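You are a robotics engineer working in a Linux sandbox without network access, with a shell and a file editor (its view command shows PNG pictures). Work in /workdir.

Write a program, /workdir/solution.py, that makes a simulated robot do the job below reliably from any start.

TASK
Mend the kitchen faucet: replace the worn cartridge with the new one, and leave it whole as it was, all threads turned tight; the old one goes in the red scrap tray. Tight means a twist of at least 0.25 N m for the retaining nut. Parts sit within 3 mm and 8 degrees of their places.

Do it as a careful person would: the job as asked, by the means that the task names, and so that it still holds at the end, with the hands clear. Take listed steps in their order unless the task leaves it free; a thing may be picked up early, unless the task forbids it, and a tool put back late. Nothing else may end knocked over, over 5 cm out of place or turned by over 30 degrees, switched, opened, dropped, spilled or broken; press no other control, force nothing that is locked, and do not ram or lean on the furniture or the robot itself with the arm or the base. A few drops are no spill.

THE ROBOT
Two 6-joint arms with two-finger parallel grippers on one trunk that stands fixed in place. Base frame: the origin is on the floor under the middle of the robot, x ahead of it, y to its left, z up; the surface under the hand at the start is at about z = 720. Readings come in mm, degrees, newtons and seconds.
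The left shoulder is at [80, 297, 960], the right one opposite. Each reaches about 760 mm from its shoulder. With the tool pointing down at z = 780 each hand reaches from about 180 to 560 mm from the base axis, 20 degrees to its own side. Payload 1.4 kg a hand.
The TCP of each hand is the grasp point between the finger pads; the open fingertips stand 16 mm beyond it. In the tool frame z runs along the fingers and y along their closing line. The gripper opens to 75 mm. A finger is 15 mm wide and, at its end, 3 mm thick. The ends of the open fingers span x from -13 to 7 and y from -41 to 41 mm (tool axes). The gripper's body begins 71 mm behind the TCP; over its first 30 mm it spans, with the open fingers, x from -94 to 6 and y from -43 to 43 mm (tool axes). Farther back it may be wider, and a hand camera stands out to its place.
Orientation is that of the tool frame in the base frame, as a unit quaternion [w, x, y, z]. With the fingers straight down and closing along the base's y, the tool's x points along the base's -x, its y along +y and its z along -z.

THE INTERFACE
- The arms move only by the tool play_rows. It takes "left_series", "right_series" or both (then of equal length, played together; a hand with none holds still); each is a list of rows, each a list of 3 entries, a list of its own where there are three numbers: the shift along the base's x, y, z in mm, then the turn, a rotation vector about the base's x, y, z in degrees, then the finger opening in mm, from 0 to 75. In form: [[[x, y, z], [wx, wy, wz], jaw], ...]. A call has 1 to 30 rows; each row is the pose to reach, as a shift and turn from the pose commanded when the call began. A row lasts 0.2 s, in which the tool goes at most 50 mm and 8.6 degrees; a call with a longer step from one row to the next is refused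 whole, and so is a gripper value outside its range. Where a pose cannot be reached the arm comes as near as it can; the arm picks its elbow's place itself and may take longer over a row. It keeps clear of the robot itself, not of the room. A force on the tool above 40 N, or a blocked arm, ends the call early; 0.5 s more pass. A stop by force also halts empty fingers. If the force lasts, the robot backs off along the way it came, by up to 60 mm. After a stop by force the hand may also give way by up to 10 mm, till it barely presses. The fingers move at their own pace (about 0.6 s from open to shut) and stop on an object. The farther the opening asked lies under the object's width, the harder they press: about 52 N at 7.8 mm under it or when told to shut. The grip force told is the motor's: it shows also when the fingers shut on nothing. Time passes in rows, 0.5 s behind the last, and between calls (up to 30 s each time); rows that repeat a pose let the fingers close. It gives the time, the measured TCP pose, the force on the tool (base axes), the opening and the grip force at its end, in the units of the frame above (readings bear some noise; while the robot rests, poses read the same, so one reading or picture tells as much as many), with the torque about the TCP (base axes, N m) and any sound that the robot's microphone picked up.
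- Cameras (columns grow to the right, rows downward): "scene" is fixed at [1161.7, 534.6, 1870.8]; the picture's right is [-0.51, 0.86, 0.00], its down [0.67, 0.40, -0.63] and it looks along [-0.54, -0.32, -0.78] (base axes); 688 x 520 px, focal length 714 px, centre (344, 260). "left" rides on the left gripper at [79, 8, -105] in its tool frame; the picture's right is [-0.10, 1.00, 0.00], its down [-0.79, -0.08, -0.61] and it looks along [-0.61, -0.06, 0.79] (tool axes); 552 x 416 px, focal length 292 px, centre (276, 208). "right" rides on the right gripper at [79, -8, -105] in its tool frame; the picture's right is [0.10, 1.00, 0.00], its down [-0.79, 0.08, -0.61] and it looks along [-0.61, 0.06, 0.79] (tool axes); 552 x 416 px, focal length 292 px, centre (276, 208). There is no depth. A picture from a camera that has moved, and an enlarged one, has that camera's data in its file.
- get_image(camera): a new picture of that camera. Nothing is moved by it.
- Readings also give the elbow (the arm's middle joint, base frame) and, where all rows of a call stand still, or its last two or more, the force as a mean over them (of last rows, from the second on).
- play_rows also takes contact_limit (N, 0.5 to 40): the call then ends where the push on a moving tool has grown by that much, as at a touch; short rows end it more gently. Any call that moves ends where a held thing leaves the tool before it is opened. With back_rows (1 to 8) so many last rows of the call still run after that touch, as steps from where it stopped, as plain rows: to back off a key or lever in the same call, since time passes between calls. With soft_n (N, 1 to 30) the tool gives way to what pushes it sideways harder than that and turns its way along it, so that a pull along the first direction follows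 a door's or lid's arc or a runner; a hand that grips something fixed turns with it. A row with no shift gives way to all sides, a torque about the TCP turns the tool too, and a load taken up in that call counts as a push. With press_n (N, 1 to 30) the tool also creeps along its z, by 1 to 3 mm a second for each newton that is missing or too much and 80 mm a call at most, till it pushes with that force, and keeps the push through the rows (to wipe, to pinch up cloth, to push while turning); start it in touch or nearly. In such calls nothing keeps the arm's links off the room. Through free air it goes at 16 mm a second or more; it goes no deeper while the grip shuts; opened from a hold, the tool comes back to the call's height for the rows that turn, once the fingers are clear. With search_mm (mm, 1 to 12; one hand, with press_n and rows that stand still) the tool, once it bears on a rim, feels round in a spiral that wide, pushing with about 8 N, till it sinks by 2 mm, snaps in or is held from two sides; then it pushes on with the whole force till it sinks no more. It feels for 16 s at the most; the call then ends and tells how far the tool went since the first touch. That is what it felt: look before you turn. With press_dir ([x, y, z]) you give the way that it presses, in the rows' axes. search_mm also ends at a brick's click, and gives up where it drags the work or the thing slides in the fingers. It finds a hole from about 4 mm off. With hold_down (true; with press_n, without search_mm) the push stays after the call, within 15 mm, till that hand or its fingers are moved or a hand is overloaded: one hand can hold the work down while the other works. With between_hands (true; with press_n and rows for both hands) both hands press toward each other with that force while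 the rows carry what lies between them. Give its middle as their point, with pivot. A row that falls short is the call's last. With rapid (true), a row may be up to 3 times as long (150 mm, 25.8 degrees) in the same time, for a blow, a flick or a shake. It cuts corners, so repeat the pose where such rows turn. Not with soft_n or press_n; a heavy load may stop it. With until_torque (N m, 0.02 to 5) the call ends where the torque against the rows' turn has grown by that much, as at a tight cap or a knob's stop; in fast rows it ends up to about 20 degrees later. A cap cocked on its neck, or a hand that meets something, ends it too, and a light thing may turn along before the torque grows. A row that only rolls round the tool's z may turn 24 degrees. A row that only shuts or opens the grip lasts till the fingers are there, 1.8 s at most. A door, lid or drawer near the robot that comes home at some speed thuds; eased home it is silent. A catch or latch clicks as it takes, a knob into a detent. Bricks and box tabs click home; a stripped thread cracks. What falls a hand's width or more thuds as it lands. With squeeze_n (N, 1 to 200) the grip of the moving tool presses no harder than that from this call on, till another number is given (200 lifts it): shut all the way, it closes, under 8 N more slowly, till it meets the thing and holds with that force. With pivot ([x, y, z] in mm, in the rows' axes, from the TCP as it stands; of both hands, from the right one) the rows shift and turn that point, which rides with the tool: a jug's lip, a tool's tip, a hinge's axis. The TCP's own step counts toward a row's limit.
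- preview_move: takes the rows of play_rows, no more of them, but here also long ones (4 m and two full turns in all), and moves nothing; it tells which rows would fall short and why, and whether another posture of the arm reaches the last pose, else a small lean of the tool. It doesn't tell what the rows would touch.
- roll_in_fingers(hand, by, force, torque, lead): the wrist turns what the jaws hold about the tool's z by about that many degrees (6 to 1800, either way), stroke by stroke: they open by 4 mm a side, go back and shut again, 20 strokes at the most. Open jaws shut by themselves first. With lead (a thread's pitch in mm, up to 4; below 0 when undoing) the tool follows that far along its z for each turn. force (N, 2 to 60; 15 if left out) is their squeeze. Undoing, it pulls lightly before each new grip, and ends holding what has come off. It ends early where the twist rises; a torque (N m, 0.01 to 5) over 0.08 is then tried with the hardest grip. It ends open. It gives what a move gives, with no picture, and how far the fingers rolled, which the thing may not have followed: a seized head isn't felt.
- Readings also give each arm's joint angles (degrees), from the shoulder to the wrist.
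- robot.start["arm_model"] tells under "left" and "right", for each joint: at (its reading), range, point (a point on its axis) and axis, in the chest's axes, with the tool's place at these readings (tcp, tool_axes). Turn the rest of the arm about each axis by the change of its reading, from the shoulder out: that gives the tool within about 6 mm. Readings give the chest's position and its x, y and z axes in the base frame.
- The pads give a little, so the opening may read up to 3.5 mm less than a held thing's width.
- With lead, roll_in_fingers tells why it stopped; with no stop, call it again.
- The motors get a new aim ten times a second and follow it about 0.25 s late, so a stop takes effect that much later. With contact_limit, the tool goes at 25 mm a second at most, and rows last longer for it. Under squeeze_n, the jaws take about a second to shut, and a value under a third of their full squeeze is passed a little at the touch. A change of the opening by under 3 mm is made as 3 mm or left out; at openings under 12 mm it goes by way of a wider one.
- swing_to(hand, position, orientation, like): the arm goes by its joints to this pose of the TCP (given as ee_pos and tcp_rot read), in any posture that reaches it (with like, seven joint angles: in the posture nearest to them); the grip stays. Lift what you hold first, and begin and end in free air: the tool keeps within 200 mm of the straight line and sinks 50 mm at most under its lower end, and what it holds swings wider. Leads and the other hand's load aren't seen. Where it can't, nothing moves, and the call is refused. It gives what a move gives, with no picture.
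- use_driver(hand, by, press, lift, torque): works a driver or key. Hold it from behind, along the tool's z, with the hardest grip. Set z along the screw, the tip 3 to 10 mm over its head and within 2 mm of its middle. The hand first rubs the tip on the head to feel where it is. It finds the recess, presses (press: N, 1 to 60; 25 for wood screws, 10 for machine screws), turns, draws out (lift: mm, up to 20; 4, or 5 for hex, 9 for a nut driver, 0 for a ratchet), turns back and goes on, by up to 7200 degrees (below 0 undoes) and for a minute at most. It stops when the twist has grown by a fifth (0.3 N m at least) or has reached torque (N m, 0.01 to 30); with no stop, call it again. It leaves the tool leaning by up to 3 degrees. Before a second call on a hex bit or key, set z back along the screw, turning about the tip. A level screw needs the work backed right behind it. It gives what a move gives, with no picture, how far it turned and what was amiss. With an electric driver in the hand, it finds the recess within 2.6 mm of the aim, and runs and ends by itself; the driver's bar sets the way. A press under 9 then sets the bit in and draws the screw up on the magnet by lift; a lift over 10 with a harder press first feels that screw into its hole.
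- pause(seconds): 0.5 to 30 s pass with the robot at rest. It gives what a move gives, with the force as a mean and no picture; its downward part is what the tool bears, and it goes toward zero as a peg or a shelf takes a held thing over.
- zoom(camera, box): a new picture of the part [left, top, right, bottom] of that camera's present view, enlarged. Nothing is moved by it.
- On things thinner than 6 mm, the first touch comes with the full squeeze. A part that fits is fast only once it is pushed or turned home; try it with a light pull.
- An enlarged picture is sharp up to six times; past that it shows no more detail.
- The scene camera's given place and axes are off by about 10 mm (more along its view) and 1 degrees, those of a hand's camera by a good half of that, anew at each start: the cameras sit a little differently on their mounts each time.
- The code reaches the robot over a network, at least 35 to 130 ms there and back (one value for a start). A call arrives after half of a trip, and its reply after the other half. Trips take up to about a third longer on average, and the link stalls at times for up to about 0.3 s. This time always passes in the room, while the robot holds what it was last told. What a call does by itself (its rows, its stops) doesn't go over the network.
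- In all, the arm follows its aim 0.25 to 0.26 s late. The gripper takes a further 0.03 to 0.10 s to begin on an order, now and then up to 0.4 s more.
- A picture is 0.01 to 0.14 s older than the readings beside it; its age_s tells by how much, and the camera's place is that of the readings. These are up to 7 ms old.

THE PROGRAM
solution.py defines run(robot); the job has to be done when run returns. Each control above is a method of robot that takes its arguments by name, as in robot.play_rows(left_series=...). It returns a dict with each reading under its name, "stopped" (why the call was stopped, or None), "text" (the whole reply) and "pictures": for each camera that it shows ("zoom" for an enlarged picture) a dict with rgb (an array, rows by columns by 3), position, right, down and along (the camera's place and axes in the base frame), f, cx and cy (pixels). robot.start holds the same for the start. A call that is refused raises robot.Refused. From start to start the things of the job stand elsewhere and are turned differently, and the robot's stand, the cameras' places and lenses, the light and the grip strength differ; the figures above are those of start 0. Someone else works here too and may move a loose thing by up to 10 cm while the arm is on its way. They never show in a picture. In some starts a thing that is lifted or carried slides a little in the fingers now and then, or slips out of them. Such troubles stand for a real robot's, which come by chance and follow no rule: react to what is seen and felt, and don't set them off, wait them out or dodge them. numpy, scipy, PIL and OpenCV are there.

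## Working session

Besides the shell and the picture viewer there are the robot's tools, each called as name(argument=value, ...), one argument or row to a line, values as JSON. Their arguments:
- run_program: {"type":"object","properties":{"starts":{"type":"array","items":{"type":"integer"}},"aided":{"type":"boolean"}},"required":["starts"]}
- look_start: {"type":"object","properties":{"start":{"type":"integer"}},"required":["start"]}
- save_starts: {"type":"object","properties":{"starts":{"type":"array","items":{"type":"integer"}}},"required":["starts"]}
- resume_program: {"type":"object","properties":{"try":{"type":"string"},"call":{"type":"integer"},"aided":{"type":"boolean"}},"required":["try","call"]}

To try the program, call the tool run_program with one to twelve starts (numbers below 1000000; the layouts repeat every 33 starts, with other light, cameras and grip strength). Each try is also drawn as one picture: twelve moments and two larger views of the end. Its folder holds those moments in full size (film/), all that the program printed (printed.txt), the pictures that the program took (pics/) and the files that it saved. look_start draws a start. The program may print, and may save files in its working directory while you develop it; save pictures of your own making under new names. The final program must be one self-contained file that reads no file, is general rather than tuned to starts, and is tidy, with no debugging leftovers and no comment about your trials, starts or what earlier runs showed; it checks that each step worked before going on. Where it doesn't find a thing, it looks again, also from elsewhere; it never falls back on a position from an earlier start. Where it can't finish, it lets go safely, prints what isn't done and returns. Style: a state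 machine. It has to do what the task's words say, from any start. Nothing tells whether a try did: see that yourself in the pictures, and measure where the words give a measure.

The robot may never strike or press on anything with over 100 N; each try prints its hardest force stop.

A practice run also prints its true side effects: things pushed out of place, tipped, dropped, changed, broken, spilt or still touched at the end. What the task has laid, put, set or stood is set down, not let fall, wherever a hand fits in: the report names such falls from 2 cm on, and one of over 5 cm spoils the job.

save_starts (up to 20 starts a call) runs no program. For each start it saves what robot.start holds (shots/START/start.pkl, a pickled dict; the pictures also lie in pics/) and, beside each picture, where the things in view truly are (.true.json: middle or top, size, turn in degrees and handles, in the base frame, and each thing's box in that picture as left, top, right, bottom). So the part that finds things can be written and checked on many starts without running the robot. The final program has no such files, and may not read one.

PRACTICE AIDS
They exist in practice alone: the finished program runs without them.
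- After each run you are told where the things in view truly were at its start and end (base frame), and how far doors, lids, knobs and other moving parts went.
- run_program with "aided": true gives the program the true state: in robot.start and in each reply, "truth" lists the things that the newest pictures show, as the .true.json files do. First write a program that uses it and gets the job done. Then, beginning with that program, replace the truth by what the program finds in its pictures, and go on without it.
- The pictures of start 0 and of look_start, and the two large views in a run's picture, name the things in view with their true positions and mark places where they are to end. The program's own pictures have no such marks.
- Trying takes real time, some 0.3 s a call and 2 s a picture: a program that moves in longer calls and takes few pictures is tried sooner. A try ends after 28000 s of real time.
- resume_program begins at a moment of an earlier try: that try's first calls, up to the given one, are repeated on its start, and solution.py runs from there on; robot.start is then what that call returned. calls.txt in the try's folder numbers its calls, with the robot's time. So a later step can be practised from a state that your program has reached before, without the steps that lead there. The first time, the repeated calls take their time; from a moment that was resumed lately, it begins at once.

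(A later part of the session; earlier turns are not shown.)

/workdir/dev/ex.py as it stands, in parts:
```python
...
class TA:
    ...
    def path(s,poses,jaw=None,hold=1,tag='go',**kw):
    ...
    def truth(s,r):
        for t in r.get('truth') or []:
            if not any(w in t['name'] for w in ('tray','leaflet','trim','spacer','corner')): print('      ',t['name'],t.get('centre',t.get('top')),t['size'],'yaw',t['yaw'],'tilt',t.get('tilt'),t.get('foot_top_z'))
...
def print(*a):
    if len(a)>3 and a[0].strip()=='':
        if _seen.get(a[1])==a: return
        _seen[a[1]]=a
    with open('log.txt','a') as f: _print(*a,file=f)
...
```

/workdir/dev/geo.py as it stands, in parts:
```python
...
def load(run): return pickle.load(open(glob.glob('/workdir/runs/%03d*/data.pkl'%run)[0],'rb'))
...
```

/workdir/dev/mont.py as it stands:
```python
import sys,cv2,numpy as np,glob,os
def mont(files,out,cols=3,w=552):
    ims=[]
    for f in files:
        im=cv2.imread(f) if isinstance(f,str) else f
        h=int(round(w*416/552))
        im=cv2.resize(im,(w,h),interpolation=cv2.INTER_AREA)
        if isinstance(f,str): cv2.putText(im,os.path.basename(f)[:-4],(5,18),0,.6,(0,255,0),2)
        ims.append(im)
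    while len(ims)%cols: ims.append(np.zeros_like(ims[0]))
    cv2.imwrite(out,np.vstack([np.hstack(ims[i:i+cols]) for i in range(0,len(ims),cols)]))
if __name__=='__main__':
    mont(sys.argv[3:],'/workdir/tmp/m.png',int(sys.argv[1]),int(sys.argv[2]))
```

View /workdir/tmp/m.png

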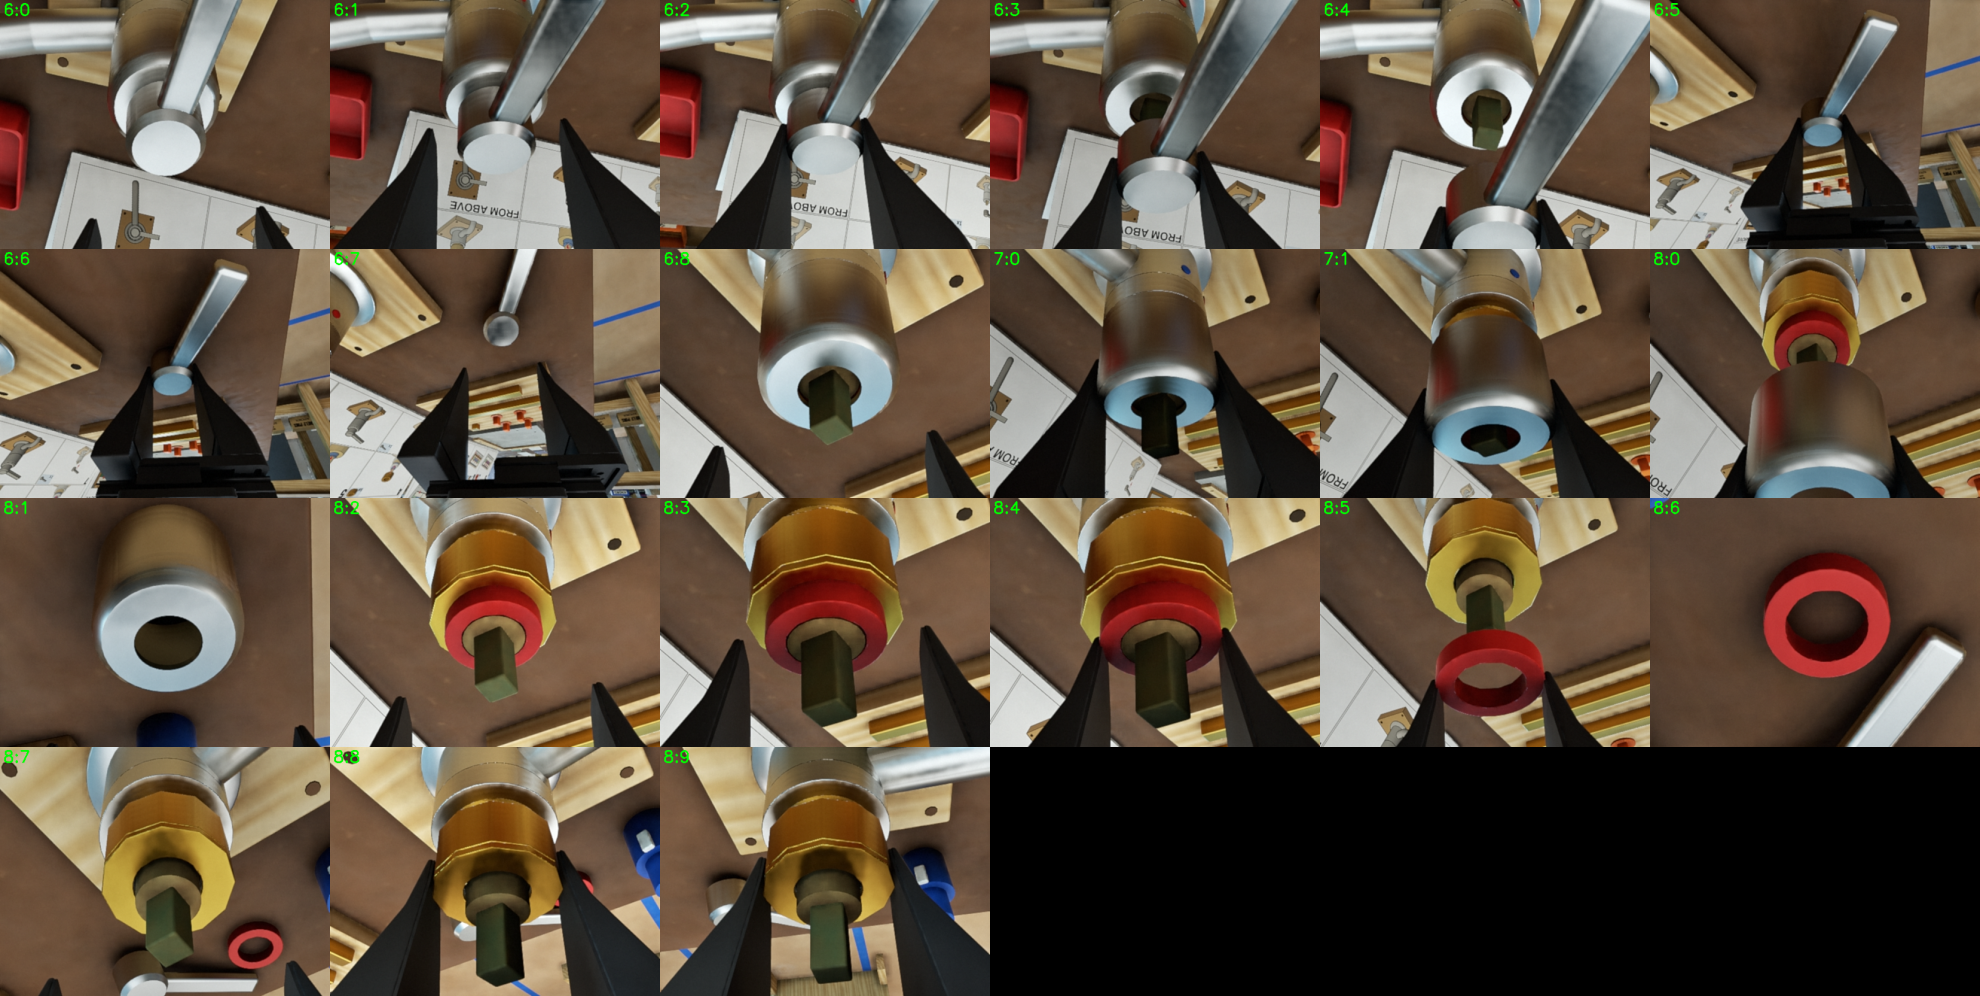

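```bash
cd /workdir; df -h . | tail -1; mkdir -p src; cat > src/a_geometry.py <<'E'
"""Replaces the worn cartridge of the kitchen faucet, with the left arm and its camera.

Places are given in the faucet's frame: the origin lies on the table under the faucet's axis,
and the axes are those of the robot's base. Units are mm, degrees, N and N m.
A pose is a 4 x 4 matrix; a part's own frame has its origin in the middle of its underside.
"""
import cv2
import numpy as np
from numpy.linalg import inv, norm
from scipy import ndimage
from scipy.optimize import least_squares
from scipy.spatial.transform import Rotation

UP = np.array([0.0, 0.0, 1.0])
FINGERS_DOWN = np.diag([-1.0, 1.0, -1.0])
FINGERTIP = 16.0
WIDE_OPEN = 75.0
BOARD_TOP = 18.0
BOARD_HOLES = np.array([[x, y, BOARD_TOP] for x in (-58, 58) for y in (-48, 48)])


class Trouble(Exception):
    """A step did not work."""


class Slipped(Trouble):
    """The held part has left the fingers."""


# ---------------------------------------------------------------- geometry

def turn(vector):
    return Rotation.from_rotvec(vector, degrees=True).as_matrix()


def turn_vector(rotation):
    return Rotation.from_matrix(rotation).as_rotvec(degrees=True)


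def pose(position=(0, 0, 0), rotation=None):
    result = np.eye(4)
    result[:3, 3] = position
    if rotation is not None:
        result[:3, :3] = rotation
    return result


def upright(position, yaw=0.0):
    return pose(position, turn([0, 0, yaw]))


def shifted(frame, shift):
    return pose(shift) @ frame


def apply(frame, points):
    return np.asarray(points, float) @ frame[:3, :3].T + frame[:3, 3]


def unit(vectors):
    return vectors / norm(vectors, axis=-1, keepdims=True)


def heading(vector):
    return np.degrees(np.arctan2(vector[1], vector[0]))


def along(angle):
    """Level unit vectors with these headings."""
    angle = np.radians(angle)
    return np.stack([np.cos(angle), np.sin(angle), 0 * angle], -1)


def wrapped(angle, period=360.0):
    return (angle + period / 2) % period - period / 2


def tilt_of(frame):
    return np.degrees(np.arccos(np.clip(frame[2, 2], -1, 1)))


def hand_pose(position, yaw, pitch, roll=0.0):
    """The tool pointing down, its fingers leaning toward the heading yaw by pitch."""
    rotation = Rotation.from_euler("ZYX", [yaw, -pitch, roll], degrees=True).as_matrix()
    return pose(position, rotation @ FINGERS_DOWN)


def hand_angles(tool):
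    return Rotation.from_matrix(tool[:3, :3] @ FINGERS_DOWN).as_euler("ZYX", degrees=True) * [1, -1, 1]


def tool_reading(reply, side="left"):
    w, x, y, z = reply[side + "_tcp_rot"]
    return pose(reply[side + "_ee_pos"], Rotation.from_quat([x, y, z, w]).as_matrix())


def camera_reading(picture):
    axes = np.array([picture["right"], picture["down"], picture["along"]], float).T
    return pose(picture["position"], Rotation.from_matrix(axes).as_matrix())


E
cat > src/b_model.py <<'E'
# ---------------------------------------------------------------- the arm's model

class ArmModel:
    """Kinematics of the left arm, and how its true pose differs from the one that is read.

    The unknowns are the faucet's place, each joint's offset and its sag under gravity, and the
    camera's seat on the hand. They are fitted to sightings of the holes in the faucet's board.
    """

    JOINTS = [0, 1, 3, 4, 5, 6]
    MASSES = np.array([0, 0, 1.25, 0.95, 0.4, 0.45, 0.25])
    SPREAD = np.r_[300, 300, 20, [2.0] * 6, [0.3] * 6, [5.0] * 3, [0.5] * 3]
    BACKLASH = 0.1
    LEAST_ELBOW = 21.0

    def __init__(self, start):
        model = start["arm_model"]["left"]
        chest = np.array(start["chest position"])
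        self.zero = np.array(model["at"])[self.JOINTS]
        self.points = np.array(model["point"])[self.JOINTS] + chest
        self.axes = unit(np.array(model["axis"], float)[self.JOINTS])
        self.cross = np.cross(np.eye(3), self.axes[:, None])
        self.tool = pose(np.array(model["tcp"]) + chest,
                         Rotation.from_matrix(np.array(model["tool_axes"]).T).as_matrix())
        self.low, self.high = (np.array(model["range"], float)[self.JOINTS] + [2, -2]).T
        self.low[2] = self.LEAST_ELBOW
        self.read_mount = inv(tool_reading(start)) @ camera_reading(start["pictures"]["left"])
        self.guess = np.r_[0, 0, 720, np.zeros(18)]
        self.fitted = self.guess.copy()
        self.sightings = []

    @property
    def shoulder(self):
        return self.points[0] - self.fitted[:3]

    def chain(self, joints):
        """Tool poses, joint points and joint axes for rows of joint angles, in the base frame."""
        angles = np.radians(joints - self.zero)[:, :, None, None]
        turns = np.eye(3) + np.sin(angles) * self.cross + (1 - np.cos(angles)) * (self.cross @ self.cross)
        link = np.tile(np.eye(4), (len(joints), 1, 1))
        step, points, axes = link.copy(), [], []
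        for i, (point, axis) in enumerate(zip(self.points, self.axes)):
            points.append(link[:, :3, :3] @ point + link[:, :3, 3])
            axes.append(link[:, :3, :3] @ axis)
            step[:, :3, :3], step[:, :3, 3] = turns[:, i], point - turns[:, i] @ point
            link = link @ step
        return link @ self.tool, np.stack(points, 1), np.stack(axes, 1)

    def true_tools(self, joints, fitted=None):
        fitted = self.fitted if fitted is None else fitted
        tools, points, axes = self.chain(joints)
        lumps = np.concatenate([points, tools[:, None, :3, 3]], 1)
        masses = np.triu(np.tile(self.MASSES, (6, 1)), 1)
        moments = masses @ lumps - masses.sum(1)[:, None] * points
        torques = (axes * np.cross(moments, -9.81e-3 * UP)).sum(2)
        return pose(-fitted[:3]) @ self.chain(joints + fitted[3:9] + fitted[9:15] * torques)[0]

    def corrected(self, joints, reading):
        """The true tool pose that goes with a read one."""
        return (self.true_tools(joints[None]) @ inv(self.chain(joints[None])[0]))[0] @ reading

    def mount(self, fitted=None):
        fitted = self.fitted if fitted is None else fitted
        return shifted(self.read_mount, fitted[15:18]) @ pose(rotation=turn(fitted[18:21]))

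    def solve(self, goals):
        """Joint angles that bring the tool nearest to each goal, and by how many mm they miss."""
        goals = np.asarray(goals)
        bearing = heading((goals[:, :3, 3] - self.shoulder).T)
        joints = np.tile([0.0, 40, 90, 30, 90, 0], (len(goals), 1))
        joints[:, 0] = -bearing
        joints[:, 5] = wrapped(heading(-goals[:, :3, 1].T) + 90 - bearing)
        for _ in range(40):
            joints = np.clip(joints, self.low, self.high)
            tools = self.true_tools(joints)
            twist = np.radians(turn_vector(goals[:, :3, :3] @ tools[:, :3, :3].transpose(0, 2, 1)))
            error = np.c_[goals[:, :3, 3] - tools[:, :3, 3], 200 * twist]
            read, points, axes = self.chain(joints)
            slopes = np.concatenate([np.cross(axes, read[:, None, :3, 3] - points), 200 * axes], 2)
            pull = (slopes @ error[..., None])[..., 0]
            slopes[(joints <= self.low) & (pull < 0) | (joints >= self.high) & (pull > 0)] = 0
            normal = slopes @ slopes.transpose(0, 2, 1) + np.eye(6)
            step = np.degrees(np.linalg.solve(normal, slopes @ error[..., None]))[..., 0]
            if abs(step).max() < 0.002:
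                break
            joints += step / np.maximum(1, abs(step).max(1, keepdims=True) / 20)
        return np.clip(joints, self.low, self.high), norm(error, axis=1)

    def ease(self, goals):
        """How far each pose keeps from the end of the arm's reach and roll, in degrees."""
        joints, miss = self.solve(goals)
        room = np.minimum(joints - self.low, self.high - joints).min(1)
        return np.where(miss < 0.5, room, -miss - 1)

    def add_sighting(self, view, holes, pixels):
        """Fits the unknowns anew, with the board's holes as seen in one more picture."""
        bearings = (pixels - view.centre) / view.focal
        offset = inv(self.chain(view.joints[None])[0][0]) @ view.reading

        def misses(tool, fitted):
            seen = apply(inv(tool @ offset @ self.mount(fitted)), BOARD_HOLES[holes])
            return (seen[:, :2] / seen[:, 2:] - bearings).ravel()

        if not self.sightings:
            self.guess[:2] = self.fitted[:2] = self.fitted[:2] + np.mean(
                view.on_plane(pixels, BOARD_TOP) - BOARD_HOLES[holes], 0)[:2]
        loose = view.joints + np.r_[np.zeros((1, 6)), self.BACKLASH * np.eye(6)]
        spread = np.array([misses(tool, self.fitted) for tool in self.true_tools(loose)])
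        spread = spread[1:] - spread[0]
        whiten = inv(np.linalg.cholesky(spread.T @ spread + 4e-4 ** 2 * np.eye(bearings.size)))
        self.sightings.append((view.joints, lambda tool, fitted: whiten @ misses(tool, fitted)))

        def residuals(fitted):
            tools = self.true_tools(np.array([joints for joints, _ in self.sightings]), fitted)
            seen = [miss(tool, fitted) for tool, (_, miss) in zip(tools, self.sightings)]
            return np.concatenate(seen + [(fitted - self.guess) / self.SPREAD])

        rough = least_squares(residuals, self.fitted, x_scale=self.SPREAD, max_nfev=15)
        self.fitted = least_squares(residuals, rough.x, x_scale=self.SPREAD, max_nfev=15,
                                    loss="soft_l1", f_scale=3).x


E
cat > src/c_arm.py <<'E'
# ---------------------------------------------------------------- moving the arm

class Arm:
    """Moves the left hand to true poses in the faucet's frame and takes its pictures."""

    def __init__(self, robot):
        self.robot = robot
        self.model = ArmModel(robot.start)
        self.reply = robot.start
        self.command = tool_reading(self.reply)
        self.opening = WIDE_OPEN
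        self.holding = False

    @property
    def joints(self):
        return np.array(self.reply["left_joint angles"])[ArmModel.JOINTS]

    @property
    def tool(self):
        return self.model.corrected(self.joints, tool_reading(self.reply))

    @property
    def aim(self):
        """The true pose that is commanded now; the soft arm rests a little off it."""
        return self.model.corrected(self.joints, self.command)

    @property
    def gap(self):
        return self.reply["left_finger_gap"]

    @property
    def force(self):
        return np.array(self.reply["left_ft_force"])

    def play(self, poses, **options):
        """Plays read poses as rows. Returns whether they ran to their end."""
        for first in range(0, len(poses), 30):
            start, part = self.command, poses[first:first + 30]
            rows = [[(goal[:3, 3] - start[:3, 3]).tolist(),
                     turn_vector(goal[:3, :3] @ start[:3, :3].T).tolist(), float(self.opening)] for goal in part]
            self.reply = self.robot.play_rows(left_series=rows, **options)
            self.command = part[-1]
            short = "out of reach" in self.reply["text"]
            if short or self.reply["stopped"] or "press_n" in options:
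                self.command = tool_reading(self.reply)
            if self.holding and self.gap < self.holding:
                self.holding = False
                raise Slipped("a part slipped out of the fingers")
            if short:
                raise Trouble("the arm cannot get where it should")
            if self.reply["stopped"]:
                return False
        return True

    def follow(self, goals, **options):
        """Goes through true poses, one a row."""
        joints, miss = self.model.solve(goals)
        if miss[-1] > 3:
            raise Trouble("a place is out of reach")
        poses, last = [], self.command
        for goal in self.model.chain(joints)[0]:
            shift, twist = goal[:3, 3] - last[:3, 3], turn_vector(goal[:3, :3] @ last[:3, :3].T)
            count = int(max(norm(shift) / 49, norm(twist) / 8.5)) + 1
            poses += [pose(last[:3, 3] + shift * share, turn(twist * share) @ last[:3, :3])
                      for share in np.arange(1, count + 1) / count]
            last = goal
        return self.play(poses + [last], **options)

    def move(self, *goals, step=35.0, **options):
        """Goes straight to each goal in turn, by at most step mm a row."""
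        rows, last = [], self.aim
        for goal in goals:
            shift, angles = goal[:3, 3] - last[:3, 3], hand_angles(last)
            change = hand_angles(goal) - angles
            count = int(max(norm(shift) / step, norm(change) / 7.5)) + 1
            rows += [hand_pose(last[:3, 3] + shift * share, *(angles + change * share))
                     for share in np.arange(1, count + 1) / count]
            last = goal
        return self.follow(rows, **options)

    def travel(self, goal, height):
        """Goes to a goal by way of a height that is clear of everything."""
        here = self.aim
        over = [shifted(end, UP * max(0.0, height - end[2, 3])) for end in (here, goal)]
        if not self.move(*over, goal):
            raise Trouble("the hand met something on its way")

    def nudge(self, shift, **options):
        return self.move(shifted(self.aim, shift), **options)

    def grip(self, opening):
        self.opening, self.holding = min(opening, WIDE_OPEN), False
        self.play([self.command] * 4)

    def look(self, around=None, radius=45.0):
        """A picture from the hand; with points given, enlarged to show radius mm around them."""
        if around is None:
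            picture = self.robot.get_image(camera="left")["pictures"]["left"]
        else:
            whole = self.robot.start["pictures"]["left"]
            size = np.array(whole["rgb"].shape[1::-1])
            seen = apply(inv(self.tool @ self.model.mount()), np.atleast_2d(around))
            pixels = seen[:, :2] / seen[:, 2:] * whole["f"] + [whole["cx"], whole["cy"]]
            margin = radius * whole["f"] / seen[:, 2:]
            low, high = (pixels - margin).min(0), (pixels + margin).max(0)
            extent = size * np.clip(((high - low) / size).max(), 1 / 6, 1)
            corner = np.clip((low + high - extent) / 2, 0, size - extent)
            box = np.r_[corner, corner + extent].astype(int).tolist()
            picture = self.robot.zoom(camera="left", box=box)["pictures"]["zoom"]
        return View(picture, self.model, self.joints, self.gap)


E
cat > src/d_view.py <<'E'
# ---------------------------------------------------------------- pictures

class View:
    """A picture from the hand's camera, with the true poses of tool and camera."""

    def __init__(self, picture, model, joints, gap):
        self.rgb = np.asarray(picture["rgb"], np.float32)
        self.focal, self.centre = picture["f"], np.array([picture["cx"], picture["cy"]], float)
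        self.joints, self.gap = joints, gap
        self.reading = camera_reading(picture) @ inv(model.read_mount)
        self.place(model)

    def place(self, model):
        self.tool = model.corrected(self.joints, self.reading)
        self.camera = self.tool @ model.mount()

    def correct(self, change):
        self.tool, self.camera = change @ self.tool, change @ self.camera

    @property
    def eye(self):
        return self.camera[:3, 3]

    def pixels(self, points):
        seen = apply(inv(self.camera), points)
        return seen[..., :2] / np.maximum(seen[..., 2:], 1) * self.focal + self.centre

    def on_plane(self, pixels, height):
        flat = (np.asarray(pixels, float) - self.centre) / self.focal
        rays = np.concatenate([flat, np.ones_like(flat[..., :1])], -1) @ self.camera[:3, :3].T
        return self.eye + rays * (height - self.eye[2]) / np.minimum(rays[..., 2:], -1e-3)

    def shows(self, points, margin=3):
        """Which points lie in the picture and not behind the hand."""
        pixels = self.pixels(points)
        inside = ((pixels > margin) & (pixels < np.array(self.rgb.shape[1::-1]) - margin)).all(-1)
        eye, ends = apply(inv(self.tool), self.eye), apply(inv(self.tool), points)
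        rays = ends - eye
        for distance in np.arange(85.0, 175.0, 3.0):
            x, y, z = np.moveaxis(eye + rays * np.minimum(1, distance / norm(rays, axis=-1, keepdims=True)), -1, 0)
            back, out = FINGERTIP + 1 - z, abs(y) - self.gap / 2
            finger = (back > 0) & (out > -0.5) & (out < 6 + 0.45 * back) & (x < 11) & (x > -7 - 0.9 * back)
            inside &= ~(finger | (z < -62) & (x < 15))
        return inside

    def colours(self, points, image=None):
        """Colours at an array of points with two or three dimensions."""
        pixels = (self.pixels(points) - 0.5).astype(np.float32)
        grid = pixels if pixels.ndim == 3 else pixels[None]
        found = cv2.remap(self.rgb if image is None else image, grid, None, cv2.INTER_LINEAR,
                          borderMode=cv2.BORDER_REPLICATE)
        return found if pixels.ndim == 3 else found[0]


def level_grid(middle, half, step):
    line = np.arange(-half, half + step / 2, step)
    x, y = np.meshgrid(line, line, indexing="ij")
    return np.stack([x, y, 0 * x], -1) + middle


def is_wood(rgb):
    r, g, b = np.moveaxis(rgb + 1, -1, 0)
    return (r > 90) & (g > 0.68 * r) & (g < 1.02 * r) & (b < 0.85 * g)


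def find_board_holes(view, middle, within):
    """The indices and pixels of the board's holes, if its middle lies within so far of a point."""
    step, light = 0.8, view.rgb[..., 0] + view.rgb[..., 1] + 8
    grid = level_grid([*middle[:2], BOARD_TOP], within + 70, step)
    plan = np.log(view.colours(grid, light))
    radius = norm(level_grid([0, 0, 0], 7.2, step), axis=2)
    depth = (cv2.erode(plan, ((radius > 5.2) & (radius < 6.6)).astype(np.uint8))
             - cv2.dilate(plan, (radius < 2).astype(np.uint8)))
    depth = cv2.GaussianBlur(depth, (0, 0), 1)
    peaks = grid[(depth == ndimage.maximum_filter(depth, 9)) & (depth > 0.25)]
    patch = level_grid([0, 0, 0], 6.6, 0.3)
    radius = norm(patch, axis=2)
    rim, spots = (radius > 5.2) & (radius < 6.5), []
    for spot in peaks:
        for _ in range(2):
            seen = view.colours(spot + patch, light)
            bright, dark = np.median(seen[rim]), np.median(seen[radius < 2])
            weight = np.clip(((bright - seen) / max(bright - dark, 1) - 0.3) / 0.4, 1e-6, 1) * (radius < 5.5)
            spot = spot + np.average(patch, (0, 1), np.repeat(weight[..., None], 3, 2))
        around = spot + 6 * along(np.arange(0, 360, 20))
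        if (2.9 < 0.3 * np.sqrt(weight.sum() / np.pi) < 4.8 and is_wood(view.colours(around)).mean() > 0.9
                and view.shows(around).all()):
            spots.append(spot)
    spots, best = np.reshape(spots, (-1, 3)), (0, [], np.zeros((0, 2)))
    for centre in (spots[:, None] - BOARD_HOLES).reshape(-1, 3):
        away = norm((centre - middle)[:2]) / within
        apart = norm(spots[:, None] - BOARD_HOLES - centre, axis=2)
        holes = np.flatnonzero(apart.min(0) < 18)
        if away < 1 and len(holes) - away > best[0]:
            best = len(holes) - away, holes, view.pixels(spots[apart.argmin(0)[holes]])
    return best[1:]


E
cat > dev/hooks.py <<'E'
"""Dev wrapper: builds the program from src/, logs calls, keeps views, allows resuming."""
import sys,os,glob,pickle,types,time,traceback
import numpy as np, cv2
np.set_printoptions(precision=2, suppress=True, linewidth=220)
def build(): return ''.join(open(f).read() for f in sorted(glob.glob('/workdir/src/*.py')))
def module(text=None):
    M=types.ModuleType('prog'); sys.modules['prog']=M
    text=text or build(); open('/tmp/prog_%d.py'%os.getpid(),'w').write(text)
    exec(compile(text,'/tmp/prog_%d.py'%os.getpid(),'exec'),M.__dict__); return M
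def log(*a):
    with open('log.txt','a') as f: print(*a,file=f)
class Proxy:
    def __init__(s,robot): s.r=robot; s.start=robot.start; s.Refused=robot.Refused; s.n=0; s.seen={}; s.truth={}
    def __getattr__(s,name):
        f=getattr(s.r,name)
        def call(**kw):
            r=f(**kw); s.n+=1; s.kw=kw
            for t in r.get('truth') or []: s.truth[t['name']]=t
            return r
        return call
def callers():
    L=[f.name for f in traceback.extract_stack() if 'prog_' in f.filename or f.filename.endswith('solution.py')]
    return '/'.join([n for n in L if n not in('run','play','follow','move','nudge','<module>','<lambda>','<listcomp>')][-2:])
def hook(M):
    play=M.Arm.play
    def p(s,poses,**o):
        try: return play(s,poses,**o)
        finally:
            r=s.reply; T=s.tool; e=M.tool_reading(r)[:3,3]-poses[-1][:3,3]
            extra=[l[:70] for l in r['text'].split('\n') if not l.startswith(('left_','right_','chest','t:','left joints'))]
            log('#%d %.0fs'%(s.robot.n,r['t']),callers(),'p',T[:3,3].round(1),M.hand_angles(T).round(1),'e',e.round(1),'F',r['left_ft_force'],'Mz',r['left_moment'][2],'gap',r['left_finger_gap'],*extra)
    M.Arm.play=p
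    look=M.Arm.look; M.VIEWS=[]
    def l(s,*a,**k):
        v=look(s,*a,**k); v.n=s.robot.n
        M.VIEWS.append(dict(n=v.n,focal=v.focal,centre=v.centre,joints=v.joints,gap=v.gap,reading=v.reading,tool=v.tool,camera=v.camera,who=callers(),truth=dict(s.robot.truth)))
        pickle.dump(M.VIEWS,open('views.pkl','wb')); return v
    M.Arm.look=l
def views(M,run):
    d=glob.glob('/workdir/runs/%03d_*'%run)[0]; V=pickle.load(open(d+'/views.pkl','rb'))
    fs=sorted([f for f in glob.glob(d+'/pics/*.png') if '/000_' not in f and ('left' in f or 'zoom' in f)],key=lambda f:int(os.path.basename(f).split('_')[0]))[-len(V):]
    out=[]
    for v,f in zip(V,fs):
        o=M.View.__new__(M.View); o.__dict__.update(v); o.rgb=cv2.imread(f)[:,:,::-1].astype('f4'); o.file=f; out.append(o)
    return out
E
cat > solution.py <<'E'
exec(open('/workdir/dev/hooks.py').read())
M=module(); hook(M); globals().update({k:v for k,v in vars(M).items() if not k.startswith('__')})
def run(robot):
    robot=Proxy(robot)
    here=tool_reading(robot.start,'right')[:3,3]; goal=np.array([270,-340,1060.])
    way=[np.array([0,0,goal[2]-here[2]])*i/3 for i in (1,2,3)]+[np.r_[(goal-here)[:2]*i/9,goal[2]-here[2]] for i in range(1,10)]
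    robot.play_rows(right_series=[[w.tolist(),[0,0,0],75] for w in way])
    a=Arm(robot); m=a.model
    for x,y in ((420,150),(380,150),(450,80)):
        a.travel(hand_pose([x,y,250],-10,4),250); v=a.look()
        h,u=find_board_holes(v,np.array([480,140,0]),220); log('holes',h)
        if len(h)>=3: m.add_sighting(v,h,u); break
    log(m.fitted)
    b=heading(-m.shoulder)
    for yaw,pitch,dist,side,z in ((0,16,330,0,0),(-60,20,290,0,0),(-100,10,290,0,0),(-40,-5,300,0,0),(0,40,330,0,0),(50,25,290,0,0),(100,10,290,0,0),(40,-5,300,0,0),(0,5,270,-60,0),(0,5,270,60,0),(0,-15,300,0,0)):
        best=None
        for back in np.arange(0,150,10):
            T=hand_pose([0,0,0],b+yaw,pitch); C=T@m.mount()
            ray=C[:3,:3]@unit(np.array([0,-.27,1]))
            p=np.array([0,0,18])-ray*dist-C[:3,3]+along(b+yaw+90)*side-along(b)*back
            p[2]=max(p[2],195); T=shifted(T,p)
            if m.ease([T])[0]>8: break
        a.travel(T,195); v=a.look()
        h,u=find_board_holes(v,np.zeros(3),45); log('holes',h,'back',back,'pre',norm(v.on_plane(u,18)-BOARD_HOLES[h],axis=1))
        if len(h): m.add_sighting(v,h,u)
        log(m.fitted)
    pickle.dump(m.fitted,open('fitted.pkl','wb'))
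    a.travel(hand_pose([-40,90,190],b,20),190)
    for i in range(2): a.nudge([0,0,-20],step=3,contact_limit=3)
    a.nudge([0,0,20],step=3,contact_limit=3); a.nudge([0,0,-20],step=3,contact_limit=3)
    for ax in range(3):
        for s in (1,-1):
            for i in range(4): a.nudge(np.eye(3)[ax]*s)
E
```

```text
/dev/vda        252G  1.7G   80G   3% /
```

run_program(
  starts=[0,11,3,14],
  aided=true,
)

```text
start 0: the program crashed; ended at 22 s after 16 calls; force stops 0; side effects: none; picture: runs/016_start0/film.png
truly, at the start (base frame, mm): new cartridge middle [425.0, 233.0, 760.0], turned 15.0 degrees; dome cover middle [480.0, 120.0, 817.0], turned 180.0 degrees; lever handle middle [480.0, 156.0, 857.0], turned 180.0 degrees; red scrap tray top [330.0, -30.0, 724.0], turned 177.0 degrees; scrap tray middle [330.0, -30.0, 737.0], turned 177.0 degrees; faucet leaflet middle [632.0, -142.0, 853.0], turned 173.0 degrees
truly, at the end (base frame, mm): new cartridge middle [425.0, 233.0, 760.0], turned 15.0 degrees; dome cover middle [480.0, 120.0, 817.0], turned 180.0 degrees; lever handle middle [480.0, 156.0, 857.0], turned 180.0 degrees; red scrap tray top [330.0, -30.0, 724.0], turned 177.0 degrees; scrap tray middle [330.0, -30.0, 737.0], turned 177.0 degrees; faucet leaflet middle [632.0, -142.0, 853.0], turned 173.0 degrees; short edge trim middle [707.0, 125.0, 740.0], turned -90.0 degrees; long edge trim middle [759.0, 125.0, 740.0], turned -90.0 degrees; tee spacer middle [815.0, 115.0, 745.0], turned 180.0 degrees
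Traceback (most recent call last):
  File "solution.py", line 23, in run
    a.travel(T,195); v=a.look()
    ~~~~~~~~^^^^^^^
  File "/tmp/prog_2535.py", line 308, in travel
    if not self.move(*over, goal):
           ~~~~~~~~~^^^^^^^^^^^^^
  File "/tmp/prog_2535.py", line 302, in move
    return self.follow(rows, **options)
           ~~~~~~~~~~~^^^^^^^^^^^^^^^^^
  File "/tmp/prog_2535.py", line 290, in follow
    return self.play(poses + [last], **options)
           ~~~~~~~~~^^^^^^^^^^^^^^^^^^^^^^^^^^^
  File "<string>", line 27, in p
  File "/tmp/prog_2535.py", line 273, in play
    raise Trouble("the arm cannot get where it should")
prog.Trouble: the arm cannot get where it should

start 11: the program crashed; ended at 7 s after 5 calls; force stops 0; side effects: none; picture: runs/016_start11/film.png
truly, at the start (base frame, mm): new cartridge middle [506.0, -81.0, 760.0], turned -58.0 degrees; dome cover middle [530.0, 70.0, 817.0], turned 180.0 degrees; lever handle middle [530.0, 106.0, 857.0], turned 180.0 degrees; red scrap tray top [380.0, -80.0, 724.0], turned 177.0 degrees; scrap tray middle [380.0, -80.0, 737.0], turned 177.0 degrees; faucet leaflet middle [693.0, -285.0, 853.0], turned -178.0 degrees
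truly, at the end (base frame, mm): new cartridge middle [506.0, -81.0, 760.0], turned -58.0 degrees; dome cover middle [530.0, 70.0, 817.0], turned 180.0 degrees; lever handle middle [530.0, 106.0, 857.0], turned 180.0 degrees; red scrap tray top [380.0, -80.0, 724.0], turned 177.0 degrees; scrap tray middle [380.0, -80.0, 737.0], turned 177.0 degrees; short edge trim middle [757.0, 75.0, 740.0], turned -90.0 degrees
Traceback (most recent call last):
  File "solution.py", line 10, in run
    a.travel(hand_pose([x,y,250],-10,4),250); v=a.look()
    ~~~~~~~~^^^^^^^^^^^^^^^^^^^^^^^^^^^^^^^^
  File "/tmp/prog_2554.py", line 308, in travel
    if not self.move(*over, goal):
           ~~~~~~~~~^^^^^^^^^^^^^
  File "/tmp/prog_2554.py", line 302, in move
    return self.follow(rows, **options)
           ~~~~~~~~~~~^^^^^^^^^^^^^^^^^
  File "/tmp/prog_2554.py", line 282, in follow
    raise Trouble("a place is out of reach")
prog.Trouble: a place is out of reach

start 3: the program ran to its end; ended at 68 s after 54 calls; force stops 0; side effects: none; picture: runs/016_start3/film.png
truly, at the start (base frame, mm): new cartridge middle [698.0, 76.0, 760.0], turned -36.0 degrees; dome cover middle [530.0, 220.0, 817.0], turned 180.0 degrees; lever handle middle [530.0, 256.0, 857.0], turned 180.0 degrees; red scrap tray top [380.0, 70.0, 724.0], turned 177.0 degrees; scrap tray middle [380.0, 70.0, 737.0], turned 177.0 degrees; faucet leaflet middle [662.0, -116.0, 853.0], turned -178.0 degrees
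truly, at the end (base frame, mm): new cartridge middle [698.0, 76.0, 760.0], turned -36.0 degrees; dome cover middle [530.0, 220.0, 817.0], turned 180.0 degrees; lever handle middle [530.0, 256.0, 857.0], turned 180.0 degrees; red scrap tray top [380.0, 70.0, 724.0], turned 177.0 degrees; scrap tray middle [380.0, 70.0, 737.0], turned 177.0 degrees; short edge trim middle [757.0, 225.0, 740.0], turned -90.0 degrees; long edge trim middle [809.0, 225.0, 740.0], turned -90.0 degrees; tee spacer middle [865.0, 325.0, 745.0], turned 180.0 degrees; tee spacer middle [865.0, 270.0, 745.0], turned 180.0 degrees; tee spacer middle [865.0, 215.0, 745.0], turned 180.0 degrees; tee spacer middle [920.0, 325.0, 745.0], turned 180.0 degrees; faucet leaflet middle [662.0, -116.0, 853.0], turned -178.0 degrees

start 14: the program crashed; ended at 6 s after 5 calls; force stops 0; side effects: none; picture: runs/016_start14/film.png
truly, at the start (base frame, mm): new cartridge middle [624.0, -56.0, 760.0], turned -112.0 degrees; dome cover middle [430.0, 120.0, 817.0], turned 180.0 degrees; lever handle middle [430.0, 156.0, 857.0], turned 180.0 degrees; red scrap tray top [461.0, -25.0, 724.0], turned -170.0 degrees; scrap tray middle [461.0, -25.0, 737.0], turned -170.0 degrees; faucet leaflet middle [531.0, -236.0, 853.0], turned 178.0 degrees
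truly, at the end (base frame, mm): new cartridge middle [624.0, -56.0, 760.0], turned -112.0 degrees; dome cover middle [430.0, 120.0, 817.0], turned 180.0 degrees; lever handle middle [430.0, 156.0, 857.0], turned 180.0 degrees; red scrap tray top [461.0, -25.0, 724.0], turned -170.0 degrees; scrap tray middle [461.0, -25.0, 737.0], turned -170.0 degrees; short edge trim middle [657.0, 125.0, 740.0], turned -90.0 degrees; faucet leaflet middle [531.0, -236.0, 853.0], turned 178.0 degrees; long edge trim middle [709.0, 125.0, 740.0], turned -90.0 degrees; tee spacer middle [765.0, 170.0, 745.0], turned 180.0 degrees; tee spacer middle [765.0, 115.0, 745.0], turned 180.0 degrees
Traceback (most recent call last):
  File "solution.py", line 10, in run
    a.travel(hand_pose([x,y,250],-10,4),250); v=a.look()
    ~~~~~~~~^^^^^^^^^^^^^^^^^^^^^^^^^^^^^^^^
  File "/tmp/prog_2560.py", line 308, in travel
    if not self.move(*over, goal):
           ~~~~~~~~~^^^^^^^^^^^^^
  File "/tmp/prog_2560.py", line 302, in move
    return self.follow(rows, **options)
           ~~~~~~~~~~~^^^^^^^^^^^^^^^^^
  File "/tmp/prog_2560.py", line 282, in follow
    raise Trouble("a place is out of reach")
prog.Trouble: a place is out of reach
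```

```bash
cd /workdir; cat runs/016_start0/log.txt | cut -c1-220; echo; cat runs/016_start11/log.txt | cut -c1-200; echo;  cat runs/016_start3/log.txt | cut -c1-200; python3 dev/mont.py 4 490 $(ls runs/016_start3/pics/*left.png | tail -n 12)
```

```text
#2 3s travel p [417.7 150.5 249.5] [-10.1   3.9  -0.2] e [-2.3  0.5 -0.5] F [-2.6, 1.3, -1.1] Mz -0.03 gap 75.0
holes [0 1 3]
[489.02 127.88 714.5   -0.89   0.18   0.32   0.56   0.34   0.87   0.     0.04   0.04   0.     0.    -0.    -0.02  -0.    -0.34   0.03   0.05  -0.03]
#4 5s travel p [-94.3  41.6 196.7] [-21.8  15.6   0.1] e [-3.2  0.7 -1. ] F [1.0, -0.3, 0.9] Mz 0.04 gap 75.0
holes [1 3] back 0 pre [4.96 6.71]
[481.17 130.25 719.27  -1.2    0.19   0.81   0.62   0.17   0.55  -0.    -0.09   0.11   0.01  -0.01  -0.     4.96   0.21  -0.66   0.2    0.02  -0.03]
#6 8s travel p [ -9.6  79.  196.4] [-81.6  19.7   0.1] e [-0.8 -0.2  1.4] F [-2.0, -0.5, -0.1] Mz 0.04 gap 75.0
holes [1 2 3] back 0 pre [10.88 15.09 11.39]
[478.77 126.85 717.86  -0.68   0.23   0.39   0.55   1.21   1.04   0.    -0.04   0.08   0.01   0.01  -0.     7.72  -2.21  -1.66   0.65  -0.6   -0.46]
#8 11s travel p [  4.4  46.7 195. ] [-121.8   10.1    0.2] e [-0.2 -1.   0. ] F [0.2, -0.4, 0.4] Mz 0.02 gap 75.0
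holes [2 3] back 30 pre [4.42 3.87]
[474.67 125.16 716.24  -0.36  -0.71   0.8    0.35   1.25   1.4   -0.     0.01   0.12   0.05  -0.03   0.     9.43  -3.     0.04   0.69  -0.58  -0.45]
#10 14s travel p [-49.8  32.8 194.1] [-62.   -4.8  -0.2] e [ 0.7  0.1 -0.9] F [-2.5, 0.2, -0.9] Mz 0.01 gap 75.0
holes [0 1] back 60 pre [1.51 1.1 ]
[474.28 125.   719.97  -0.33  -1.03   0.66   0.59   1.28   1.48   0.     0.01   0.13   0.1   -0.04  -0.     9.    -2.6   -1.19   0.69  -0.64  -0.51]
#12 18s travel p [-140.6   68.6  192.3] [-22.1  39.7  -0.1] e [-1.2  0.9 -2.7] F [1.7, 0.5, -0.4] Mz 0.01 gap 75.0
holes [1 3] back 0 pre [2.06 3.36]
[472.   119.76 723.15   0.4   -1.83   0.79   0.71   1.2    2.15   0.     0.05   0.13   0.05  -0.01   0.     8.56  -2.34  -1.84   0.79  -0.64  -0.58]
#14 20s travel p [-79.6 -32.5 194.3] [28.  24.9 -0.1] e [ 0.1  0.3 -0.6] F [-1.6, 0.6, -0.2] Mz -0.01 gap 75.0
holes [0 1 2] back 0 pre [1.13 0.69 2.31]
[472.37 124.39 723.15  -0.1   -1.03   0.59   1.21   1.27   1.64   0.     0.03   0.06   0.01  -0.04  -0.    10.22  -2.94  -3.03   0.45  -0.54  -0.44]
#16 22s travel p [-78.3 -33.4 193.3] [27.8 24.8  0.8] e [-50.8   6.2  -1.5] F [-2.0, 1.9, -1.1] Mz -0.03 gap 75.0 left hand out of reach, approached as far as the arm can: row 2 (row 2

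#2 5s travel p [417.8 149.1 250.4] [-10.2   3.8  -0.5] e [-2.2 -0.9  0.4] F [-1.7, 1.0, -0.9] Mz 0.02 gap 75.0
holes [0 2]
#4 6s travel p [379.6 149.6 249.1] [-10.4   3.8  -0.1] e [-0.4 -0.4 -0.9] F [1.7, -0.7, 0.9] Mz 0.0 gap 75.0
holes [0 2]

#2 3s travel p [423.  148.1 251.6] [-10.6   4.4  -0.3] e [ 3.  -1.9  1.6] F [-1.9, 1.4, -0.6] Mz 0.02 gap 75.0
holes [0 1 2]
[529.13 226.14 716.28  -0.95   0.16   0.26   0.42  -0.87   1.     0.     0.04   0.03   0.    -0.    -0.    -0.02  -0.    -0.23   0.03  -0.    -0.08]
#4 6s travel p [-97.8  20.  196.5] [-8.3 15.4 -0. ] e [-0.3 -0.1 -0.9] F [1.2, -1.0, 0.3] Mz -0.03 gap 75.0
holes [0 1 3] back 0 pre [0.88 0.55 0.71]
[526.26 221.09 716.69  -0.41   0.96  -0.05   0.8   -0.99   1.54  -0.    -0.04   0.01   0.02  -0.     0.     0.44  -0.04   0.62   0.14  -0.02  -0.13]
#6 9s travel p [-27.5  80.2 195.6] [-68.7  19.8   0.4] e [-0.4  0.4  0.6] F [-2.5, 0.2, -0.5] Mz 0.0 gap 75.0
holes [1 3] back 0 pre [3.07 2.98]
[527.62 219.11 717.52  -0.48   0.93  -0.09   0.94  -1.     1.47  -0.    -0.05   0.01   0.01  -0.01  -0.    -1.38  -2.27   1.12   0.14  -0.06  -0.1 ]
#8 11s travel p [-24.5  62.4 194.5] [-108.6   10.2    0.1] e [ 0.   0.  -0.5] F [1.7, 0.5, -0.1] Mz 0.02 gap 75.0
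holes [1 2 3] back 50 pre [2.51 3.08 2.67]
[526.15 217.39 716.15  -0.31   0.41   0.12   0.57  -1.06   1.71   0.    -0.02   0.06   0.07  -0.03  -0.    -0.91  -3.03   1.66   0.26   0.02  -0.03]
#10 14s travel p [-76.6  29.2 195.3] [-49.4  -4.6   0.1] e [ 0.3 -0.3  0.3] F [-2.1, 1.0, 0.2] Mz -0.02 gap 75.0
holes [0 1] back 70 pre [2.28 2.06]
[525.38 216.4  718.11  -0.18   0.43  -0.14   0.62  -1.06   1.84   0.    -0.03   0.12   0.14  -0.03  -0.    -0.98  -3.04   0.25   0.22   0.02  -0.04]
#12 18s travel p [-161.4   33.2  195.2] [-9.1 39.3 -0.1] e [-0.2  0.2  0.1] F [-0.3, -0.3, 0.3] Mz -0.02 gap 75.0
holes [1 3] back 0 pre [2.09 3.06]
[525.95 216.26 717.45  -0.18   0.46  -0.21   0.61  -1.06   1.82  -0.    -0.03   0.11   0.13  -0.03  -0.    -1.06  -2.86   0.62   0.22   0.01  -0.05]
#14 20s travel p [-77.6 -59.9 194.4] [40.9 25.  -0.1] e [-0.3 -0.3 -0.6] F [-1.7, 0.3, -0.1] Mz -0.02 gap 75.0
holes [0 1 2] back 0 pre [0.12 0.16 0.8 ]
[525.15 217.7  719.01  -0.37   0.28  -0.36   0.94  -1.08   1.66   0.    -0.01   0.1    0.14  -0.05  -0.    -0.6   -3.17   0.37   0.16   0.03  -0.02]
#16 23s travel p [-45.3 -52.4 195.7] [90.9 10.3 -0.4] e [-0.8  0.3  0.7] F [-2.7, 1.1, -0.7] Mz -0.03 gap 75.0
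holes [0 1 2] back 40 pre [1.99 2.06 2.17]
[524.66 217.94 718.05  -0.35   0.28  -0.28   0.85  -1.04   1.66   0.    -0.01   0.1    0.2   -0.05  -0.     0.11  -3.15   0.76   0.11  -0.    -0.04]
#18 26s travel p [-78.4   4.9 195.2] [31.3 -4.9  0.3] e [ 0.5 -0.4  0.3] F [-2.4, -0.2, 0.2] Mz -0.02 gap 75.0
holes [0 1] back 60 pre [1.43 1.66]
[524.45 217.39 718.44  -0.26   0.21  -0.45   0.87  -1.04   1.72   0.    -0.01   0.13   0.26  -0.06  -0.     0.07  -3.31   0.62   0.11   0.01  -0.03]
#20 29s travel p [-43.7 -49.5 195.4] [-8.5  4.8  0. ] e [-0.3 -1.3  0.4] F [0.0, 0.5, 0.3] Mz 0.07 gap 75.0
holes [0 1 2] back 0 pre [0.95 1.04 1.36]
[524.34 217.08 718.76  -0.21   0.15  -0.54   0.94  -1.02   1.78   0.    -0.     0.14   0.27  -0.06  -0.     0.07  -3.4    0.65   0.12   0.03  -0.02]
#22 31s travel p [-23.6  72.2 195.8] [-8.5  5.5  0.3] e [1.1 2.  0.8] F [-1.9, 0.4, -1.1] Mz 0.02 gap 75.0
holes [0 1 3] back 0 pre [0.7  0.85 0.98]
[524.24 218.16 720.17  -0.36   0.02  -0.65   1.18  -1.04   1.64   0.     0.     0.13   0.29  -0.05  -0.     0.12  -3.17   0.36   0.12  -0.01  -0.05]
#24 34s travel p [-126.5   26.9  192.6] [ -9.5 -15.   -0.2] e [-0.9  0.3 -2.4] F [1.5, -0.6, 0.3] Mz 0.0 gap 75.0
holes [0 1 3] back 140 pre [1.07 0.92 0.75]
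[524.16 218.08 723.19  -0.36  -0.1   -0.78   1.57  -1.05   1.64  -0.     0.01   0.08   0.41  -0.09  -0.    -0.16  -3.13  -0.79   0.12  -0.02  -0.05]
#26 36s travel p [-42.5  90.6 189.7] [-8.7 19.4  0.1] e [-2.5  0.6 -0.3] F [0.7, 0.5, -0.1] Mz 0.01 gap 75.0
#27 38s  p [-40.6  90.6 171.6] [-8.9 19.9  0.1] e [-0.6  0.5  1.6] F [0.3, 0.9, 0.6] Mz 0.0 gap 75.0
#28 40s  p [-41.1  90.6 151.7] [-8.8 19.9  0.1] e [-1.   0.6  1.7] F [-0.7, -0.6, 0.2] Mz 0.03 gap 75.0
#29 42s  p [-40.   90.9 168. ] [-8.8 19.9  0.1] e [ 0.1  0.9 -2. ] F [0.4, 0.9, -0.8] Mz 0.02 gap 75.0
#30 45s  p [-41.2  91.3 151.4] [-8.8 19.8  0.2] e [-1.3  1.2  1.4] F [0.8, -0.3, 0.7] Mz 0.01 gap 75.0
#31 46s  p [-41.2  91.3 150.9] [-8.8 19.7  0.2] e [-2.3  1.3  0.9] F [-1.0, -0.6, 0.0] Mz 0.0 gap 75.0
#32 47s  p [-39.1  91.  151.2] [-8.9 19.9  0.2] e [-1.1  0.9  1.2] F [-1.8, 0.1, -0.4] Mz 0.03 gap 75.0
#33 48s  p [-38.5  90.9 151.1] [-8.9 19.9  0.2] e [-1.5  0.9  1.1] F [-0.5, -0.2, 0.2] Mz 0.02 gap 75.0
#34 49s  p [-37.5  90.7 150.2] [-8.9 19.9  0.2] e [-1.5  0.7  0.2] F [-1.0, -0.3, -0.4] Mz 0.0 gap 75.0
#35 50s  p [-37.5  90.7 150.2] [-8.9 19.9  0.2] e [-0.5  0.6  0.3] F [-0.9, 0.4, -0.3] Mz 0.01 gap 75.0
#36 51s  p [-39.3  91.  148.9] [-8.9 19.7  0.1] e [-1.4  0.9 -1. ] F [0.6, 0.6, 0.9] Mz -0.01 gap 75.0
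#37 52s  p [-40.2  91.4 148.7] [-8.8 19.6  0.1] e [-1.4  1.2 -1.3] F [1.8, 0.0, -0.2] Mz 0.02 gap 75.0
#38 52s  p [-40.3  91.4 148.7] [-8.8 19.6  0.1] e [-0.5  1.2 -1.3] F [2.1, -1.3, -0.4] Mz 0.01 gap 75.0
#39 54s  p [-40.6  92.1 148.6] [-8.8 19.5  0.2] e [-0.9  0.8 -1.4] F [1.3, -0.5, -1.3] Mz 0.0 gap 75.0
#40 54s  p [-41.5  93.1 148. ] [-8.8 19.6  0.2] e [-1.9  0.8 -2.1] F [2.3, 0.4, 1.2] Mz 0.04 gap 75.0
#41 56s  p [-41.3  94.2 148.3] [-8.7 19.6  0.2] e [-1.8  0.8 -1.8] F [1.0, -0.4, 0.2] Mz -0.01 gap 75.0
#42 57s  p [-41.2  95.1 148.2] [-8.8 19.6  0.2] e [-1.8  0.7 -2. ] F [0.4, 0.0, 0.1] Mz 0.04 gap 75.0
#43 58s  p [-40.8  94.4 148.7] [-8.8 19.6  0.2] e [-1.4  0.9 -1.5] F [-0.5, -0.3, -0.3] Mz 0.05 gap 75.0
#44 59s  p [-40.4  93.7 148.8] [-8.9 19.6  0.1] e [-1.1  1.  -1.4] F [-0.9, 0.0, -1.0] Mz 0.01 gap 75.0
#45 60s  p [-39.2  93.4 149.8] [-8.9 19.8  0.2] e [ 0.   1.7 -0.5] F [-0.3, 0.6, -0.5] Mz 0.02 gap 75.0
#46 61s  p [-39.7  92.  149.8] [-9.2 19.8  0.3] e [-0.5  1.3 -0.5] F [0.9, 0.4, -1.4] Mz -0.03 gap 75.0
#47 62s  p [-39.3  92.3 150.3] [-9.2 19.9  0.3] e [-0.1  1.5 -1.1] F [-1.0, -0.5, -0.6] Mz 0.04 gap 75.0
#48 62s  p [-38.8  91.7 151.4] [-8.9 20.   0.3] e [ 0.3  0.9 -1. ] F [1.8, 0.2, -0.2] Mz -0.02 gap 75.0
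#49 64s  p [-38.7  91.5 152. ] [-8.8 20.1  0.2] e [ 0.3  0.7 -1.4] F [0.2, 0.9, -0.6] Mz -0.02 gap 75.0
#50 64s  p [-38.2  91.6 153. ] [-8.8 20.1  0.2] e [ 0.8  0.8 -1.4] F [-0.2, -0.4, -0.6] Mz 0.0 gap 75.0
#51 66s  p [-38.6  91.3 152.7] [-8.9 20.   0.3] e [ 0.4  0.5 -0.8] F [1.2, 0.6, 0.0] Mz -0.02 gap 75.0
#52 66s  p [-38.7  91.3 152.7] [-8.9 20.   0.3] e [0.3 0.5 0.1] F [0.9, 0.6, 0.2] Mz -0.05 gap 75.0
#53 67s  p [-39.1  91.7 152.2] [-8.9 19.9  0.2] e [-0.1  0.9  0.6] F [1.0, 0.6, 0.2] Mz -0.02 gap 75.0
#54 68s  p [-39.8  91.5 151.1] [-8.9 19.8  0.1] e [-0.8  0.7  0.5] F [-0.3, 0.9, 0.4] Mz 0.03 gap 75.0
```

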